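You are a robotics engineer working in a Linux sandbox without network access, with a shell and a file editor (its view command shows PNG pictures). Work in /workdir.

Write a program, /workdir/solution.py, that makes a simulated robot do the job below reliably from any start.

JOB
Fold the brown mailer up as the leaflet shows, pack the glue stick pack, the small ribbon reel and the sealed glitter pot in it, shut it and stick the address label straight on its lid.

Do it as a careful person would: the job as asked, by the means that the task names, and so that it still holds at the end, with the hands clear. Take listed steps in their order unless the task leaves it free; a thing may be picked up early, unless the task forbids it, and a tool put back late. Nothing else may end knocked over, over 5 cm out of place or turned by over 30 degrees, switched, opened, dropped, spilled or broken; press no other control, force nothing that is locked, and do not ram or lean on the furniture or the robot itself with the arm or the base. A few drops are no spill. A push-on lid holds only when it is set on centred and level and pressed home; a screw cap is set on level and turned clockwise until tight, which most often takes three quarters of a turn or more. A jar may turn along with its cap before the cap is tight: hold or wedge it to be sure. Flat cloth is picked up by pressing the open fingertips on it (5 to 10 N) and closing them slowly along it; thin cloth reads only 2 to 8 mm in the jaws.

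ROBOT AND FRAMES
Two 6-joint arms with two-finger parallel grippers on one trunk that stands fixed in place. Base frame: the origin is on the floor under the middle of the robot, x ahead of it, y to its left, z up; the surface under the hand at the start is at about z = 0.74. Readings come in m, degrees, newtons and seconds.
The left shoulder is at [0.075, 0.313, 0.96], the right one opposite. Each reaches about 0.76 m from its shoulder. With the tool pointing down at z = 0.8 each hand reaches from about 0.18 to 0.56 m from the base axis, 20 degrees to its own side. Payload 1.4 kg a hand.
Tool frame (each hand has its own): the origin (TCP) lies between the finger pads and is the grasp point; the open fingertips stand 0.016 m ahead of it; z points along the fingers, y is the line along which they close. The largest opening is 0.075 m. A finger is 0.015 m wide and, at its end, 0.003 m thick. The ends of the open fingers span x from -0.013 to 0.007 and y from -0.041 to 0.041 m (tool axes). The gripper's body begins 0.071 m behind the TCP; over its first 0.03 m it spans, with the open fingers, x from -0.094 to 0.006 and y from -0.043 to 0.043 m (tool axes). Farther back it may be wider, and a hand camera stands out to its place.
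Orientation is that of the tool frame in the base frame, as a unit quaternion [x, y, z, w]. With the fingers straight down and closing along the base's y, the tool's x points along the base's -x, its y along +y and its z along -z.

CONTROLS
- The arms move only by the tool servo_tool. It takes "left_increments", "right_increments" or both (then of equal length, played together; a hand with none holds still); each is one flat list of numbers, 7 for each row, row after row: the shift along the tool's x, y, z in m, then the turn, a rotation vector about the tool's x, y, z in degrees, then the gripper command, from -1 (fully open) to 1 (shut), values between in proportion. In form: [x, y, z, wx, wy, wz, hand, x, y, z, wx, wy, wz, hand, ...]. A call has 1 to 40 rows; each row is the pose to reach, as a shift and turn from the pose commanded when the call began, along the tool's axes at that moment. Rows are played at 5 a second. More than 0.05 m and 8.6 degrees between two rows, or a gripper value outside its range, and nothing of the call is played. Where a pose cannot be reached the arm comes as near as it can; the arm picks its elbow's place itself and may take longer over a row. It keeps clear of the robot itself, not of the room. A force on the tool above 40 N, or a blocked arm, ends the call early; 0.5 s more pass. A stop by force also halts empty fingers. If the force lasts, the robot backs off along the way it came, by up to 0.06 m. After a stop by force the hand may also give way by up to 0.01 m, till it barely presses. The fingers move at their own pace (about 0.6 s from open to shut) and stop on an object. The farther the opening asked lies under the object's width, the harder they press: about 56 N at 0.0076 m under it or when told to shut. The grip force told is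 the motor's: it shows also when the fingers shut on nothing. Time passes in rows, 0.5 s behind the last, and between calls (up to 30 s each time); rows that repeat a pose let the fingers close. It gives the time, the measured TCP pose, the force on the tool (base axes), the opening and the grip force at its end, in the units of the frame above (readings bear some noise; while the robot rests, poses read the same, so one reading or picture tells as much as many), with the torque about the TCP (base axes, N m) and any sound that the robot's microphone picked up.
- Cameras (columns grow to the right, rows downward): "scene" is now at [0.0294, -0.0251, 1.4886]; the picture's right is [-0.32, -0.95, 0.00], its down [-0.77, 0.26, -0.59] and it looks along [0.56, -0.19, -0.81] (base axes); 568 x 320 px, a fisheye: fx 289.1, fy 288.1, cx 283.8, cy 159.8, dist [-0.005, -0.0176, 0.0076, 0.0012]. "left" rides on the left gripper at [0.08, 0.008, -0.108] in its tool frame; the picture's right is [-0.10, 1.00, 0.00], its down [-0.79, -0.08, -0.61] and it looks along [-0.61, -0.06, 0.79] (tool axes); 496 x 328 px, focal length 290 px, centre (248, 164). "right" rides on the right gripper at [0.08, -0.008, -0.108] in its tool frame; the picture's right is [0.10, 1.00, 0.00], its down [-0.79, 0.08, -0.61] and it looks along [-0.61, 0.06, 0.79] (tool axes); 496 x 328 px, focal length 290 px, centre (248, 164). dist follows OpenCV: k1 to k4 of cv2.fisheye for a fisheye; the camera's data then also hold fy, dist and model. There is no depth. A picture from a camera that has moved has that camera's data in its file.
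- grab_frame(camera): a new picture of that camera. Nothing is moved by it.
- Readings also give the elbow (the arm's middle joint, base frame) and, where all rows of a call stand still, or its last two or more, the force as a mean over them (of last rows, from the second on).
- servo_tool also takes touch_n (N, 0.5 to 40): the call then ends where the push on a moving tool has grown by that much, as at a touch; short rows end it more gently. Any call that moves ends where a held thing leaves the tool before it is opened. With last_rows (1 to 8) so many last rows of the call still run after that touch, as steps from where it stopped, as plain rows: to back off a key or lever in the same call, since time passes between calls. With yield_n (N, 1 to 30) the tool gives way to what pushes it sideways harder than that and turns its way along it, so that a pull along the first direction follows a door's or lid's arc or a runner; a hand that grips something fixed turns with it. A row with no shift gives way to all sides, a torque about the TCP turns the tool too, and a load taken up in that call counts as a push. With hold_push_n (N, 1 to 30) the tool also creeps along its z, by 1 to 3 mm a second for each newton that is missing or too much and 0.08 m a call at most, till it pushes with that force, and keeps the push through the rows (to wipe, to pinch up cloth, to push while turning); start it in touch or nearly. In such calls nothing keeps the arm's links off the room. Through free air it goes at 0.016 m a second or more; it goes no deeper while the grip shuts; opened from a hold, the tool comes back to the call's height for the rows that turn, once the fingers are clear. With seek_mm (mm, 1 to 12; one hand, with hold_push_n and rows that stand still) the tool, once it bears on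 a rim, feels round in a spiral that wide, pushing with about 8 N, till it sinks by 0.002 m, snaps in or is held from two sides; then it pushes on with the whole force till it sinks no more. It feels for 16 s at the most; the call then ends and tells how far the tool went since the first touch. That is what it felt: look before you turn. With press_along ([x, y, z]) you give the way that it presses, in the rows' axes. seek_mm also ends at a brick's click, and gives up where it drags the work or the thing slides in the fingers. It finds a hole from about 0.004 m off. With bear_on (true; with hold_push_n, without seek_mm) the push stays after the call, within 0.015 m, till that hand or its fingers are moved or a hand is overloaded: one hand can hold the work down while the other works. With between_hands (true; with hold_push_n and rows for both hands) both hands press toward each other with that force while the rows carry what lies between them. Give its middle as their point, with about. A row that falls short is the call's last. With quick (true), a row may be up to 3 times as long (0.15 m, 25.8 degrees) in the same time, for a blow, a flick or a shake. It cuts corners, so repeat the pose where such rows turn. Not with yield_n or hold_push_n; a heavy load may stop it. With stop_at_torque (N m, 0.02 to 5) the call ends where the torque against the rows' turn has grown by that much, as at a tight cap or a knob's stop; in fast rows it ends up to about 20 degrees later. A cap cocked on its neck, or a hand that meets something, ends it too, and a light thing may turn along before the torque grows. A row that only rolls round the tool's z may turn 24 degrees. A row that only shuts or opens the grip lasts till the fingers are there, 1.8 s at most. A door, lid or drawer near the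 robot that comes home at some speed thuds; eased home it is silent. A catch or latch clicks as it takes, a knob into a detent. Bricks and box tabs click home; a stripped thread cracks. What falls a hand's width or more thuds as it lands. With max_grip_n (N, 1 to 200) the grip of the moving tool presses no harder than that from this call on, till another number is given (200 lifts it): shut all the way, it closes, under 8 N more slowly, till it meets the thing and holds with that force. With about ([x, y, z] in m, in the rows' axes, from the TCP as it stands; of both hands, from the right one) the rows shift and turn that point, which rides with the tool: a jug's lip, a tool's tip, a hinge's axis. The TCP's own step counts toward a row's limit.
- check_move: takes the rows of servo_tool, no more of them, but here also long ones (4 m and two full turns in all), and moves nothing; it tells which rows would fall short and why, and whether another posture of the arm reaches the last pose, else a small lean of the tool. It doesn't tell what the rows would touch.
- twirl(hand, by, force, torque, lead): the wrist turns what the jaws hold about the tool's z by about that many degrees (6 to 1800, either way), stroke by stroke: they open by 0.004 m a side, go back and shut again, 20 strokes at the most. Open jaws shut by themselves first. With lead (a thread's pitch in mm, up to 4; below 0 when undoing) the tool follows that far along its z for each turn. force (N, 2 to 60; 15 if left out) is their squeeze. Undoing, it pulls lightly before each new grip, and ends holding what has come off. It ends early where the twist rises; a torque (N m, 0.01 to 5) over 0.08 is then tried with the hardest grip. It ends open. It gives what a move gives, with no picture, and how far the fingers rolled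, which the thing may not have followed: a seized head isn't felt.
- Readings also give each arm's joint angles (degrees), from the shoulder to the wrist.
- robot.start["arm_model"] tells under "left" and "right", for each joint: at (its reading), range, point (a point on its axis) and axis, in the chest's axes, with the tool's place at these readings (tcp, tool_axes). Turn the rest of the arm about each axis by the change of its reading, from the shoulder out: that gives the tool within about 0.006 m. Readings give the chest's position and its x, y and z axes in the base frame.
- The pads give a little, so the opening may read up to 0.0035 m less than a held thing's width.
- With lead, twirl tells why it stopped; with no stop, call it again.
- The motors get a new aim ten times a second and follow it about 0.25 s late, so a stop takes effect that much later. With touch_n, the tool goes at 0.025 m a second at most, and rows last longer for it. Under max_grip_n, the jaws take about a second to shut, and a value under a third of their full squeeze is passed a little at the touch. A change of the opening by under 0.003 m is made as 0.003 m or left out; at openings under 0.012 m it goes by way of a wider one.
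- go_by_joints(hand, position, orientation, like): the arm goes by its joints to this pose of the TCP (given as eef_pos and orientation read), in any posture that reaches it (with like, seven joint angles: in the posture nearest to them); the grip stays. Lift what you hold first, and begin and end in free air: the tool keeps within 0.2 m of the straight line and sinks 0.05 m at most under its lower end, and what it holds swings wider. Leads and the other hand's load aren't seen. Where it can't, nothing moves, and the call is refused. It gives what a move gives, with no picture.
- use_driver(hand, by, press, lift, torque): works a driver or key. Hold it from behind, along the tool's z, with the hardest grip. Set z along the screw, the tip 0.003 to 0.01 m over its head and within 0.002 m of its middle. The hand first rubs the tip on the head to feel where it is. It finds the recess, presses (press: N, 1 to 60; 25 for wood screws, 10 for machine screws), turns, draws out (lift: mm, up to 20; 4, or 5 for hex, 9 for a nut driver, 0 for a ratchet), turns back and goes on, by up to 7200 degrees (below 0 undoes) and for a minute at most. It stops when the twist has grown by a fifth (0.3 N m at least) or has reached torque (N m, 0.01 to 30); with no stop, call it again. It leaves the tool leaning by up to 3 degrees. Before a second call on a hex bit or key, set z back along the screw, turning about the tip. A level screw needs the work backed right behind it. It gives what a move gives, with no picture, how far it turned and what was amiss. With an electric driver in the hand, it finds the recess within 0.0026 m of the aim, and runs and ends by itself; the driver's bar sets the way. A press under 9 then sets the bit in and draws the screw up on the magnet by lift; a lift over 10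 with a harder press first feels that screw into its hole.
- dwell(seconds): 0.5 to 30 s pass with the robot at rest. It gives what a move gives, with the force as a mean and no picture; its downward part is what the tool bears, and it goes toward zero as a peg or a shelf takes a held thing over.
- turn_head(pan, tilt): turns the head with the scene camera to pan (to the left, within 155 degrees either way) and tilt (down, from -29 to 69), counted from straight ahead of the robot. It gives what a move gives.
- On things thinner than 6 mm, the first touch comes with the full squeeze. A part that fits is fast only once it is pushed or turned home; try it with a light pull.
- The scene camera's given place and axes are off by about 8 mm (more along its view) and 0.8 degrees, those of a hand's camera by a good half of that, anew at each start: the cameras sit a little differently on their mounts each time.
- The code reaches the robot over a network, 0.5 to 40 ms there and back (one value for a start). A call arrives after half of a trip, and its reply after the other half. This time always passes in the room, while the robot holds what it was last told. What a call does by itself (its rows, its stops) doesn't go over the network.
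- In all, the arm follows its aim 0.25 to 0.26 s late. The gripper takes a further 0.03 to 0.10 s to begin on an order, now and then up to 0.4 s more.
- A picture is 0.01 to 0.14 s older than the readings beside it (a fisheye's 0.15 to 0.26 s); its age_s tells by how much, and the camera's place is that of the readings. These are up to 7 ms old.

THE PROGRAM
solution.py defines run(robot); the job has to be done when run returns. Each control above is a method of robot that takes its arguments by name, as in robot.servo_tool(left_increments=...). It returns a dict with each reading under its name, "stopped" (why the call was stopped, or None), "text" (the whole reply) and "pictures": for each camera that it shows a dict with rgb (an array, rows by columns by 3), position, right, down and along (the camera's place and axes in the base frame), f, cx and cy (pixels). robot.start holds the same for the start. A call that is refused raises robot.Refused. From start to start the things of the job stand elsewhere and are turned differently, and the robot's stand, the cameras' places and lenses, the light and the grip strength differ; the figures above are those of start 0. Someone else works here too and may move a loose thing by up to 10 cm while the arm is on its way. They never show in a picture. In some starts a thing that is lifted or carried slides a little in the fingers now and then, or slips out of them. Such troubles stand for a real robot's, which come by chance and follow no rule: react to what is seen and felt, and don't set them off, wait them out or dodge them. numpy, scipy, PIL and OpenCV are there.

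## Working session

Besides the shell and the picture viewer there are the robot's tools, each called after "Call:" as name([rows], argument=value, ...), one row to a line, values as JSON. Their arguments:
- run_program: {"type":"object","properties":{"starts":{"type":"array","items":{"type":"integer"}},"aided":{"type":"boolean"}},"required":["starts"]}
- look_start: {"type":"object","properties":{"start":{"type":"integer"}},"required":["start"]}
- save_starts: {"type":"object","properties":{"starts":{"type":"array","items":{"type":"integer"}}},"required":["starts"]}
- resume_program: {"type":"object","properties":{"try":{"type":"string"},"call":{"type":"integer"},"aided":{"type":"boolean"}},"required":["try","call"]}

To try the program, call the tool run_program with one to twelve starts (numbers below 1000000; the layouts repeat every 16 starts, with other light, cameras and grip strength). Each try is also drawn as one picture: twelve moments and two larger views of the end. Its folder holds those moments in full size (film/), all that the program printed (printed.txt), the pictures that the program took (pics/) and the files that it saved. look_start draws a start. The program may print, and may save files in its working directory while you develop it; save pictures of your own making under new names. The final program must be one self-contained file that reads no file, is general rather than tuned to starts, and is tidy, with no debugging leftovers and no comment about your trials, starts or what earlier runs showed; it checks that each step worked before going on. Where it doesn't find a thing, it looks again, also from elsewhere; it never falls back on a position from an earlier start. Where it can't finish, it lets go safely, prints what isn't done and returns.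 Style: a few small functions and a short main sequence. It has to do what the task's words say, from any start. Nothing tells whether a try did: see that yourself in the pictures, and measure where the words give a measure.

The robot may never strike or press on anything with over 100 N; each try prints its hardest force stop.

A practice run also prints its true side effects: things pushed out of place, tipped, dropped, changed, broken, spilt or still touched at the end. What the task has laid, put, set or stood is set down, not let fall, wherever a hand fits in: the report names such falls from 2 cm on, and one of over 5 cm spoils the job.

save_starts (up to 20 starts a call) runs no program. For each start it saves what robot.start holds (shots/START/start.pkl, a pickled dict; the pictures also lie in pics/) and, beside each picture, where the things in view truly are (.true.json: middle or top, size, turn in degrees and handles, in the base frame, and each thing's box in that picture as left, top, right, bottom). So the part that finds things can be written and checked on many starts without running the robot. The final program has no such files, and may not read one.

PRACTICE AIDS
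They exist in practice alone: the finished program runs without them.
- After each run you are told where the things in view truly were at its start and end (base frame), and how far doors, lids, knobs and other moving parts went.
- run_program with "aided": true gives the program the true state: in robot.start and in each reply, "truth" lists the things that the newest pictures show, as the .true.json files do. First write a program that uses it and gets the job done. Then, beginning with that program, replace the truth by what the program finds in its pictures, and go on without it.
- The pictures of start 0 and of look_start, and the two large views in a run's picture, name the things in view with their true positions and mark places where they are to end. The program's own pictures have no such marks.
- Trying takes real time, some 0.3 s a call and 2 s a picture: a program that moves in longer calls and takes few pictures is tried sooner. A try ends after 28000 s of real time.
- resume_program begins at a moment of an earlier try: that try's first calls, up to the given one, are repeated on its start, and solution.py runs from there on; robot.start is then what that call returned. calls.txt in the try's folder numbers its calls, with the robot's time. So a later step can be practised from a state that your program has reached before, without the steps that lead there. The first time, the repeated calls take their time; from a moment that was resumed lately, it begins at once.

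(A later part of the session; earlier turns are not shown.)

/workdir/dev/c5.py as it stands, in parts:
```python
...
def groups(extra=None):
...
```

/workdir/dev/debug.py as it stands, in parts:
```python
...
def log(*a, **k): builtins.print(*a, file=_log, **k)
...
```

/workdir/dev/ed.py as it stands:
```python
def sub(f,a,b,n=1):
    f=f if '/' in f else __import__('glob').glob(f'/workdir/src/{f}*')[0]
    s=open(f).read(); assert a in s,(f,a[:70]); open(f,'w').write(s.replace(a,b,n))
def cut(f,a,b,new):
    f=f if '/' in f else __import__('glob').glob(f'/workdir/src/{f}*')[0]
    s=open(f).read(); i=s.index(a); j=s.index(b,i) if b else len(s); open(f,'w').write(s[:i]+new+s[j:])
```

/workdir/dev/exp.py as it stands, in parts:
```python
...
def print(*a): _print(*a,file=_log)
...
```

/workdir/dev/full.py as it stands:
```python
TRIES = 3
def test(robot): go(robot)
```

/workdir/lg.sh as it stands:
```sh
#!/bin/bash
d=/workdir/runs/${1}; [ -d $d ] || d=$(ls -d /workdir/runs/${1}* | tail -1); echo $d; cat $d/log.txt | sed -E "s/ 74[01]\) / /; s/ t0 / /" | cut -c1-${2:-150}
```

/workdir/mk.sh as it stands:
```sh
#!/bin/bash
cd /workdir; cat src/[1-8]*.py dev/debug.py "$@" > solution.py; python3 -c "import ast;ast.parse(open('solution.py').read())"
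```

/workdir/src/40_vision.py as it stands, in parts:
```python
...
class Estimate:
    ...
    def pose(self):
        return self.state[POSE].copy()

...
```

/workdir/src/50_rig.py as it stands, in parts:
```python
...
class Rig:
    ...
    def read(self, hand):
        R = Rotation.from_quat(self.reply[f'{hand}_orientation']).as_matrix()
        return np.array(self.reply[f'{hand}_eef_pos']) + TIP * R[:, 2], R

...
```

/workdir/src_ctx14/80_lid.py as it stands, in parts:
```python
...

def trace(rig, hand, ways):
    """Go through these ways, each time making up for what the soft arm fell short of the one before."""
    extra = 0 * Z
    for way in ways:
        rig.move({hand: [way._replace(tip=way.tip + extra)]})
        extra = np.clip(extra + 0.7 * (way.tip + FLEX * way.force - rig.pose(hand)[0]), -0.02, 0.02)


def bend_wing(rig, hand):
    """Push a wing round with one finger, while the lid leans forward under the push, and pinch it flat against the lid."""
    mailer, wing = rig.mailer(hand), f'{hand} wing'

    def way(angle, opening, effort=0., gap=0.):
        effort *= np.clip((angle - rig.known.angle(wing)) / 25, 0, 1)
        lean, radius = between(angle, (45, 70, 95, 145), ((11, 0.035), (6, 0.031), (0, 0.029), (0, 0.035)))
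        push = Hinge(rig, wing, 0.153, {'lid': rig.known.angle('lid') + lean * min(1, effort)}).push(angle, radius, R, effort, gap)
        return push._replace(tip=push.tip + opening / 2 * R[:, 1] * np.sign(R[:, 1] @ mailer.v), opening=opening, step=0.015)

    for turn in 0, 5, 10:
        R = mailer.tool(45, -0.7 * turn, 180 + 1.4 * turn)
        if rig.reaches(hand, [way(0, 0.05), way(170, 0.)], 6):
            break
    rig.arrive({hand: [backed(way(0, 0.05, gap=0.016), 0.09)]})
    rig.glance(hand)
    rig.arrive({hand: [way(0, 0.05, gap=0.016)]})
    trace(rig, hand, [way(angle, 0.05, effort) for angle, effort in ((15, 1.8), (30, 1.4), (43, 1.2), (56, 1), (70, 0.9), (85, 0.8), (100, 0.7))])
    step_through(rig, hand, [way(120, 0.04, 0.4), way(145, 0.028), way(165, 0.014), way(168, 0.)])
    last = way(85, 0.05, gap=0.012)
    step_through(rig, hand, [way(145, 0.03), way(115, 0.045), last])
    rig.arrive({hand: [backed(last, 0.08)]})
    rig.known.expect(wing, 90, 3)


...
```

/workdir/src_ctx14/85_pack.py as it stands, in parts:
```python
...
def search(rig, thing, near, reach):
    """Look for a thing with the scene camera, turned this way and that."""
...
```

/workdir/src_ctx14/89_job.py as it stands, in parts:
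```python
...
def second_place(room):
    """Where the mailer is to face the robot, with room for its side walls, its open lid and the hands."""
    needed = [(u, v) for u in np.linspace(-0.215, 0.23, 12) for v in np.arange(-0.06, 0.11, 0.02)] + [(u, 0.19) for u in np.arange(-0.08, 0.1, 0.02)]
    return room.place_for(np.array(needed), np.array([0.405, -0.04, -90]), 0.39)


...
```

```bash
cd /workdir; cat > dev/wg.py <<'E'
import glob,re,sys
for f in sorted(sum((glob.glob(f'/workdir/runs/{p}*/log.txt') for p in sys.argv[1:]),[])):
    L=open(f).read().split('\n'); cur=[]; lean=0
    for l in L:
        m=re.match(r'\d+ bend_wing: ([lr])\((\S+) (\S+) (\S+)\) e\((\S+) (\S+) (\S+)\)',l)
        if m: cur.append((m[1],*map(int,m.groups()[1:])))
        if 'leant' in l: lean=max(lean,int(re.search(r'up to (\d+)',l)[1]))
        m=re.search(r'SURVEY.*[RL]wing \S+/(\S+)',l)
        if m and len(cur)>9:
            s=1 if cur[0][0]=='r' else -1
            print(f.split('/')[-2][:3]+f.split('/')[-2][9:],cur[0][0],'ev',*[f'{c[5]:3d}' for c in cur[2:10]],' eu',*[f'{s*c[4]:3d}' for c in cur[2:10]],' ->',m[1],lean or '')
        if 'SURVEY' in l: cur=[]; lean=0
E
python3 dev/wg.py 096 097 098 099; grep -h "leant" runs/099*/log.txt | sort | uniq -c
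```

```text
0960 r ev   2  -5   2   0  -1   5  -3  -3  eu  -5  -6  -1   4   5   6   2   2  -> 91 
0960 l ev  -2  -4   1  -3  -1   1  -4  -4  eu  -3  -6  -1   4   7   8  -2   2  -> 91 
0961 r ev   3  -2   2  -1   1   5  -1   0  eu  -4  -6  -2   3   5   6   3   1  -> 91 
0961 l ev  -1   7   4   1   2   5   0   0  eu  -3  -2  -2   5  11   9   1   3  -> 91 
09610 r ev   0  -3   1  -2   1   7  -1  -1  eu  -6  -7  -1   3   5   6   3   3  -> 91 
09610 l ev   1  -1   3  -2   0   3  -3  -4  eu  -1  -4   1   5   8   8   0   2  -> 89 
09611 r ev   1  -4   2  -1  -1   4   0  -1  eu  -4  -9  -3   4   5   6   2   2  -> 91 
09611 l ev   3  -2   2   1  -1   4  -3  -4  eu  -6  -6   0   5   5   5   3   3  -> 70 
09611 l ev -13  -4   2   0  -1   4   2   0  eu  -6 -11  -4   2   3   4   1   3  -> 94 
09612 r ev   4  -3   1  -1   3   8  -1  -1  eu  -2  -7  -1   4   7   6   3   2  -> 92 
09612 l ev   3  23  26  18  15  15  11  18  eu  -3   5   4   7   8   5  -1  -3  -> 22 7
09612 l ev  -7  -1   4  -1   4   7   1  -1  eu  -4  -5  -1   3  10   8   0  -2  -> 91 
0962 r ev   4  -5   2  -1   2  10  -2  -2  eu  -4  -9  -4   2   4   5   2   2  -> 24 
0962 r ev  -9  -3   3   2   4  12  -1   0  eu  -6 -11  -5   2   2   5   0   0  -> 24 
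0962 r ev -10  -4   3   0   3  12   0   0  eu  -5 -11  -5   1   2   4   1   0  -> 23 
0964 r ev   4  -2   2   1   2   8   0  -2  eu  -6  -7  -1   5   6   7   4   2  -> 89 
0964 l ev   1   0   4   0   1   3  -1   0  eu  -3  -5  -2   3   5   5  -1   0  -> 90 
0966 r ev   0   1   3   0   0   1  -3  -1  eu  -3  -5  -1   3   5   6  -1   0  -> 91 
0966 l ev   3  -4   2   0   0   4  -2  -1  eu  -6  -9  -2   4   4   5   2   2  -> 90 
0967 r ev   0  -3   1  -2   0   7  -3  -2  eu  -6  -6  -1   5   7   7   4   4  -> 90 
0967 l ev   2   2   5   1   1   3  -1   1  eu  -3  -6  -2   2   6   5  -2   0  -> 91 
0968 r ev   3  21  22  13   9   8  14  17  eu  -5   1   3   6   3   2   0  -2  -> 9 6
0968 r ev   4  -3   3  -1   3  11   0  -2  eu  -8  -9  -3   2   4   5   2   0  -> 73 
0968 r ev -11  -1   5   1   1   8   1   0  eu  -7 -10  -4   2   2   2   2   2  -> 98 
0968 l ev   1  10   0  -3  -1   7  -3  -3  eu  -6   4  -1   5   6   6   3   2  -> 92 
0969 r ev  -1   1   4   0   0   1  -2   1  eu  -2  -3   1   5  10   7   1   4  -> 91 
0969 l ev   2  -3   2  -1  -1   5  -3  -2  eu  -6  -8  -2   3   4   5   2   2  -> 90 
0970 r ev   3   5   6   3  -1  -2   1   4  eu  -2  -4  -3  -3  -7  -8  -8  -1  -> 90 
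0970 l ev   0  -2  -5  -7  -5  -2   1   0  eu   1   3   3   1  -3   0   2   3  -> 90 
0971 r ev   2   2   3   2  -1  -2   1   2  eu  -2  -3  -4  -4  -6  -7  -5  -1  -> 91 
0971 l ev   2   2   0   0   2   5   3   5  eu   0   1   0  -2  -3  -2  -5  -1  -> 94 
09710 r ev   2   2   2   0  -2   2   3   3  eu  -2  -5  -5  -5  -6  -5  -3  -1  -> 90 
09710 l ev   2   2   1  -2  -2   2   3   5  eu  -1   0   1  -2  -5  -4  -6  -1  -> 90 
09714 r ev  -1   0   1  -2  -5  -4  -3  -1  eu   0   0   1   0  -4  -4  -7  -1  -> 90 
09714 l ev   2   1   1   0  -4  -2  -2   1  eu  -2  -4  -4  -3  -5  -6  -6  -2  -> 91 
09715 r ev   3   5   5   4  -3  -2   1   3  eu  -1  -3  -4  -4  -6  -7  -6  -1  -> 90 
09715 l ev   0   1  -2  -1   2   4   3   6  eu   0   1   1  -3  -3  -2  -5  -1  -> 92 
0973 r ev   3   1   2   0  -4  -4  -1   0  eu   0  -3  -3  -3  -4  -5  -3   1  -> 90 
0973 l ev   0  -2  -3  -6  -2   4  10  17  eu   0   0   1  -2  -4  -1   5  15  -> 39 11
0973 l ev   0   0  -1  -6  -7  -1   3   5  eu   0   1   1  -3  -7  -7  -3   3  -> 90 
0974 r ev   4   4   4  -4  -3  -2  -1   2  eu  -3  -4  -3  -4  -6  -7  -6  -2  -> 88 
0974 l ev   2   0  -2  -3  -1   1   3   2  eu   0   0  -1  -3  -5  -4  -4  -1  -> 90 
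0976 r ev   1  -1  -4  -5  -2   2   1   3  eu   1   1   1  -1  -3  -2  -2  -1  -> 91 
0976 l ev   2   1   2  -1  -3  -2  -1   1  eu  -3  -4  -3  -3  -5  -5  -7  -2  -> 90 
0977 r ev   3   1   0  -3  -5  -2  -1   0  eu  -2  -5  -4  -3  -6  -6  -5  -1  -> 88 
0977 l ev   2  -1  -3  -3   0   2   1   2  eu   1   1   1  -2  -3  -3  -5  -1  -> 88 
09917 r ev   3   3   5   4  -2   0   1   2  eu  -2  -3  -4  -3  -6  -7  -6   0  -> 90 
09917 l ev   0  -1  -2  -3   1   3  -1   4  eu   0   0   1  -1  -3   0  -7  -2  -> 91 
09918 r ev   3   2   0  -4  -5  -1  -2   2  eu   0  -3  -5  -4  -6  -5  -7  -3  -> 90 
09918 l ev   2   0   0  -2  -3  -4   0   6  eu   1   1   2  -2  -3  -7  -8  -2  -> 92 11
09919 r ev   2   1   0  -5  -3   0   1   1  eu  -2  -4  -3  -5  -7  -5  -5  -1  -> 91 
09919 l ev   0  -2  -6  -5  -2   1  -1   1  eu   2   2  -1  -2  -3  -2  -6   0  -> 88 
09920 r ev   1   3   5   3   0  -2   1   2  eu  -3  -5  -4  -3  -4  -7  -7  -2  -> 91 
09920 l ev   2   2   2   2  -2   1   1   3  eu  -2  -3  -4  -3  -5  -5  -4   1  -> 92 
09921 r ev   2   2   0  -3  -7  -3  -4   1  eu  -1  -2  -3  -4  -7  -7  -8  -4  -> 91 
09921 l ev  -1  -4  -5  -6  -3   4  12  18  eu  -1   0   1  -3  -3  -1   5  13  -> 27 9
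09921 l ev  -3  -2  -5 -10  -7  -4  -2   0  eu  -1  -1  -3  -6  -9  -8  -8  -2  -> 89 
09922 r ev   3   0  -3  -3  -1  -4   0   3  eu   1   0  -1  -3  -4  -7  -8  -2  -> 80 
09922 r ev   0   0  -1  -1  -1  -2  -2   3  eu   0   0   0  -1  -1  -4 -11  -5  -> 95 
09922 l ev   3   3   3   1  -2   1   0   2  eu   0  -1   0  -1  -4  -4  -5  -1  -> 90 
09924 r ev   3   4   7   5  -1  -1   1   3  eu  -2  -4  -3  -2  -4  -5  -6   0  -> 90 
09924 l ev   3   4   4   1  -1   2   0   3  eu  -2  -2  -1  -1  -4  -4  -7  -1  -> 91 
09925 r ev   5   3  -1  -4  -6  -4  -2   1  eu   0  -2  -4  -5  -7  -8  -8  -3  -> 92 
09925 l ev   3   4   5  -1  -5  -3  -1   2  eu  -2  -3  -3  -3  -7  -6  -6  -2  -> 91 
09926 r ev   2   3   4   2  -1  -1  -1   1  eu  -1  -4  -4  -3  -4  -6  -7  -2  -> 90 
09926 l ev  -1  -1  -3  -5   0   7  18  21  eu   0   1   1  -1  -3  -1   5  11  -> 28 10
09926 l ev  -1  -2  -3  -5  -3   2   5   4  eu  -2  -2  -4  -6  -7  -7  -5  -1  -> 90 
09927 r ev   2   4   6   3  -3  -3   1   3  eu  -1  -2  -2  -2  -5  -8  -7  -1  -> 91 
09927 l ev   3   4   4   1  -2  -3  -1   2  eu  -1  -2  -2  -3  -6  -7  -8  -2  -> 88 
09929 r ev   3   3   4   2  -2   1   4   3  eu  -2  -4  -4  -5  -7  -7  -4   0  -> 90 
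09929 l ev   2   4   2   1  -2  -1   0   3  eu  -2  -4  -4  -3  -6  -7  -7  -3  -> 92 
      1    >> the left forearm leant on something, up to 5 N
      1    >> the left forearm leant on something, up to 6 N
      2    >> the right forearm leant on something, up to 10 N
      1    >> the right forearm leant on something, up to 11 N
      1    >> the right forearm leant on something, up to 5 N
      1    >> the right forearm leant on something, up to 8 N
      2    >> the right forearm leant on something, up to 9 N
      1    >> the right wrist leant on something, up to 8 N
```

```bash
cd /workdir; grep -A1 -B1 "leant" runs/099_start{17,18,19,20,22,24,25,27,28,29}/log.txt | sed -E 's/runs.099_start//; s/.log.txt//' | cut -c1-170; ./lg.sh 099_start18 150 | awk '/^-- 11 /,/SURVEY/' | grep -v look
```

```text
18-287 bend_wing: l(-45 45 106) e(-9 3 -5) F(-5 -5 2) w14/2N | (421 -134 741) -89 t0 Lwing=170 lid=2
18:   >> the right forearm leant on something, up to 11 N
18-288 bend_wing: l(-43 42 105) e(-6 4 -3) F(-1 3 -0) w8/22N | (424 -132 741) -94 t0 flap=-2 Lwing=172 lid=13
18:   >> the right forearm leant on something, up to 9 N
18-289 bend_wing: l(-49 43 105) e(-1 -1 -1) F(-2 -5 2) w30/1N | (424 -132 741) -94 t0 flap=1 Lwing=144 lid=5
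--
22-165 nudge: r(116 115 96) e(0 0 3) F(0 0 1) w0 | (412 25 741) -91 t0 
22:   >> the left forearm leant on something, up to 6 N
22-166 nudge: r(110 45 109) e(4 3 -6) F(0 6 0) w0 | (412 25 741) -91 t0 back=90 lid=5 Rwing=10
22:   >> the left forearm leant on something, up to 5 N
22-167 nudge: r(156 115 138) e(2 0 -1) F(-0 5 -1) w0 | (412 25 741) -91 t0 lid=1 Rwing=1
--
22-482 press: l(21 17 55) e(-2 -0 -2) F(-0 2 8) w0 | (417 22 741) -89 t0 
22:   >> the right wrist leant on something, up to 8 N
22-483 lay_label: r(87 -35 77) e(-1 -2 1) F(-1 -0 -2) w14 | (417 22 741) -89 t0 Router=90
-- 11 folding the left wing
273 hold_middle: r(-3 8 15) e(-1 -6 -3) F(0 -2 0) w0 | (421 -133 -90 
274 press: r(5 10 4) e(6 -3 -2) F(1 -4 23) w0 | (420 -134 -90 
275 bend_wing: l(-174 90 172) e(-2 -1 -1) F(0 3 -1) w50 | (420 -134 -90 
277 bend_wing: l(-110 99 107) e(-1 -0 -3) F(-1 -2 1) w50 | (420 -134 -90 
278 bend_wing: l(-109 66 102) e(-1 2 -5) F(1 5 -1) w50 | (420 -134 -90 back=92 Lwing=12 lid=5
279 bend_wing: l(-106 55 101) e(-1 0 -8) F(-2 -2 -0) w50 | (421 -134 -89 Lwing=29 lid=7
280 bend_wing: l(-101 48 102) e(-2 -0 -10) F(-0 5 -2) w50 | (421 -134 -89 Lwing=43
281 bend_wing: l(-90 45 111) e(2 -2 -3) F(-2 3 -0) w50 | (421 -134 -89 Lwing=64 lid=6
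282 bend_wing: l(-83 45 113) e(3 -3 2) F(-4 -2 1) w50 | (421 -134 -89 Lwing=78 lid=4
283 bend_wing: l(-74 43 110) e(7 -4 3) F(-3 -3 1) w50 | (421 -134 -89 Lwing=97 lid=1
284 bend_wing: l(-68 49 112) e(8 -0 7) F(-2 1 -1) w50 | (421 -134 -89 back=90 Lwing=110 lid=-2
285 bend_wing: l(-60 48 110) e(2 6 4) F(-1 -0 1) w40 | (421 -134 -89 Lwing=130
286 bend_wing: l(-51 44 106) e(-4 1 -0) F(-2 -1 0) w28 | (421 -134 -89 Lwing=145 lid=0
287 bend_wing: l(-45 45 106) e(-9 3 -5) F(-5 -5 2) w14/2N | (421 -134 -89 Lwing=170 lid=2
   >> the right forearm leant on something, up to 11 N
288 bend_wing: l(-43 42 105) e(-6 4 -3) F(-1 3 -0) w8/22N | (424 -132 -94 flap=-2 Lwing=172 lid=13
   >> the right forearm leant on something, up to 9 N
289 bend_wing: l(-49 43 105) e(-1 -1 -1) F(-2 -5 2) w30/1N | (424 -132 -94 flap=1 Lwing=144 lid=5
290 bend_wing: l(-64 42 104) e(0 -2 -3) F(2 3 -1) w45 | (424 -132 -94 Lwing=115 lid=2
291 bend_wing: l(-91 48 107) e(0 1 -1) F(1 1 -0) w50 | (424 -132 -94 Lwing=92
292 bend_wing: l(-149 43 165) e(-1 2 1) F(1 4 -1) w50 | (424 -132 -94 
293 fold_wing: r(61 -48 137) e(1 1 -2) F(-1 1 0) w0 | (425 -132 -94 
297 SURVEY lid 1>4/1 Lwing 90>99/92 cpu1.3
```

```bash
cd /workdir; for s in 22 24; do ./lg.sh 099_start$s 190 | grep -B7 -A3 "TROUBLE a move" | grep -v "look scene"; done; ./lg.sh 099_start22 170 | grep -B8 -A8 "jaws caught"
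```

```text
178 roll_side: r(72 -12 12) e(2 -1 -2) F(-1 -1 1) w42/1N | (412 24 -91 Rinner=44
179 seat_tab: r(79 -11 12) e(3 0 -2) F(-0 -0 -1) w29/1N | (412 24 -91 Rinner=59
180 seat_tab: r(88 -11 12) e(2 -0 -3) F(1 -1 0) w8/54N | (413 25 -91 Rinner=107 Rtop=74
181 seat_tab: r(93 -12 10) e(4 -1 -3) F(-8 -1 12) w8/54N | (413 25 -91 
   >> stopped in row 1 (right hand): the force on the tool passed its limit at 40 N (the readings are from after the stop); the commanded pose is now the measured one
   !! a move ended early: stopped in row 1 (right hand): the force on the tool passed its limit at 40 N (the readings are from after the stop); the commanded pose is now the measured one {'r
182 seat_tab: r(89 -11 11) e(0 0 -2) F(0 -1 0) w16 | (413 24 -91 Rinner=102 Router=90 Rtop=77
   TROUBLE a move ended early: stopped in row 1 (right hand): the force on the tool passed its limit at 40 N (the readings are from after the stop); the commanded pose is now the measured on
183 grip r(95 -12 11) F(-0 -0 2) w36.4/0N | (413 25 -91 
184 retreat: r(99 -53 78) e(6 -2 -2) F(-1 2 -1) w36 | (410 20 -92 
185 retreat: l(-64 -20 64) e(-5 -7 -7) F(1 2 -0) w0 | (410 21 -92 Rinner=101 Rtop=78
51 wait 6 | (380 15 785) -179 t56 
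52 lift_edge: l(28 -74 131) e(-2 -2 -1) F(1 -1 -1) w30 | (380 32 765) -178 t27 back=27 front=1
53 let_go: r(33 82 95) e(1 -1 0) F(-1 -0 -2) w0 | (380 32 765) -178 t27 Router=1
54 start_front_wall: l(34 -82 18) e(2 3 1) F(1 -1 1) w0 r(32 8 33) e(-1 1 -1) F(-0 -0 0) w0 | (380 32 765) -178 t27 Louter=1
   >> stopped in row 16 (right hand): the force on the tool passed its limit at 40 N (the readings are from after the stop); the commanded pose is now the measured one
   !! a move ended early: stopped in row 16 (right hand): the force on the tool passed its limit at 40 N (the readings are from after the stop); the commanded pose is now the measured one {'
55 press: r(34 5 9) e(1 -2 4) F(-1 -0 1) w0 | (380 37 745) -179 t4 back=26 front=15
   TROUBLE a move ended early: stopped in row 16 (right hand): the force on the tool passed its limit at 40 N (the readings are from after the stop); the commanded pose is now the measured o
56 retreat: l(34 -146 67) e(1 2 1) F(0 0 -2) w0 | (380 37 -179 front=12
57 retreat: r(34 46 72) e(2 3 -7) F(-0 -1 -0) w0 | (380 37 -179 
449   spot left label: None | (319 -298 815) y-94 t0
451   spot scene label: (309 -295 815) y-93.8 f0.99 | (319 -298 815) y-94 t0
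452 peel_label: r(363 -145 126) e(-3 0 3) F(-2 -1 2) w30 | (417 22 -89 
453   spot right label: (307 -296 818) y-94.3 f0.93 | (319 -298 815) y-94 t0
454 peel_label: r(324 -124 76) e(1 1 -1) F(0 -1 -0) w30 | (417 22 -89 
455 grip r(326 -120 83) F(-1 -3 12) w4.5/54N | (417 22 -89 
456 grip r(326 -119 81) F(0 -0 1) w30.5/0N | (417 22 -89 
457 peel_label: r(320 -153 81) e(-1 -1 1) F(1 1 -1) w30 | (417 22 -89 
   TROUBLE the jaws caught the feeder
458 retreat: l(-62 -29 255) e(-1 1 -3) F(-1 -1 -2) w0 | (417 22 -89 
459 grip r(320 -154 81) F(-0 0 0) w50.4/0N | (417 22 -89 
460 retreat: r(323 -155 138) e(3 -1 -3) F(1 1 -2) w50 | (417 22 -89 
464   look scene ok n237 0.80  (405 27 -89) front=88~0 back=89~0 lid=98~2 flap=90~2 LfrontE=87~1 LbackE=88~1 Louter=90~0 Ltop=90~1 Linner=87~1 Lwing=87~1 RfrontE=86~1 Rba
464   look left ok n205 0.72 dtip(0 -1 0) (405 27 -89) front=88~0 back=89~0 lid=98~1 flap=90~2 LfrontE=87~1 LbackE=88~1 Louter=90~0 Ltop=90~1 Linner=87~1 Lwing=87~1 Rfron
464   look right ok n202 0.71 dtip(0 -0 -0) (405 27 -89) front=88~0 back=89~0 lid=97~1 flap=90~2 LfrontE=87~1 LbackE=88~1 Louter=90~0 Ltop=90~1 Linner=87~1 Lwing=87~1 Rfr
464 SURVEY lid 97>97/92 cpu0.9
465 overlook_lid: l(-30 -9 182) e(-0 1 -3) F(-2 -3 -0) w0 | (417 22 -89 
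```

```bash
cd /workdir; python3 - <<'E'
exec(open('/workdir/dev/ed.py').read())
sub('80','''def trace(rig, hand, ways):
    """Go through these ways, each time making up for what the soft arm fell short of the one before."""''','''def trace(rig, hand, ways, farther=0.02):
    """Go through these ways, each time making up for what the soft arm fell short of the one before, but by only so much in x."""''')
sub('80',"rig.pose(hand)[0]), -0.02, 0.02)","rig.pose(hand)[0]), -0.02, (farther, 0.02, 0.02))")
sub('80',"(85, 0.8), (100, 0.7))])","(85, 0.8), (100, 0.7))], 0.004)")
sub('89',"np.linspace(-0.215, 0.23, 12)","np.linspace(-0.208, 0.24, 12)")
E
./mk.sh dev/full.py; python3 dev/dry2.py 11 5 12 14 | cut -c1-250
```

```text
11 [0.37 0.05] [0.42 0.02]
  adapt  | arm  | hit bend_front_wall:rF=-3 Rbend_ear:rF=-18 Rraise_side:rF=-5 Rcrease_top:rF=-1 Rroll_side:rF=4 Lraise_side:lB=5
5 [ 0.35 -0.04] [ 0.39 -0.07]
  adapt  | arm  | hit start_front_wall:lreel=3 bend_back_wall:rF=6 bend_front_wall:rF=5 Rbend_ear:rF=-14 Rraise_side:rF=3 Rcrease_top:rF=3
12 [ 0.36 -0.02] [ 0.4  -0.08]
  adapt  | arm  | hit bend_back_wall:lpack=-2 Rbend_ear:rF=-12
14 [0.38 0.04] [0.41 0.01]
  adapt  | arm  | hit bend_back_wall:rF=3 Rbend_ear:rF=-12 Rraise_side:rF=2 Rcrease_top:rF=5 Rroll_side:rF=5
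```

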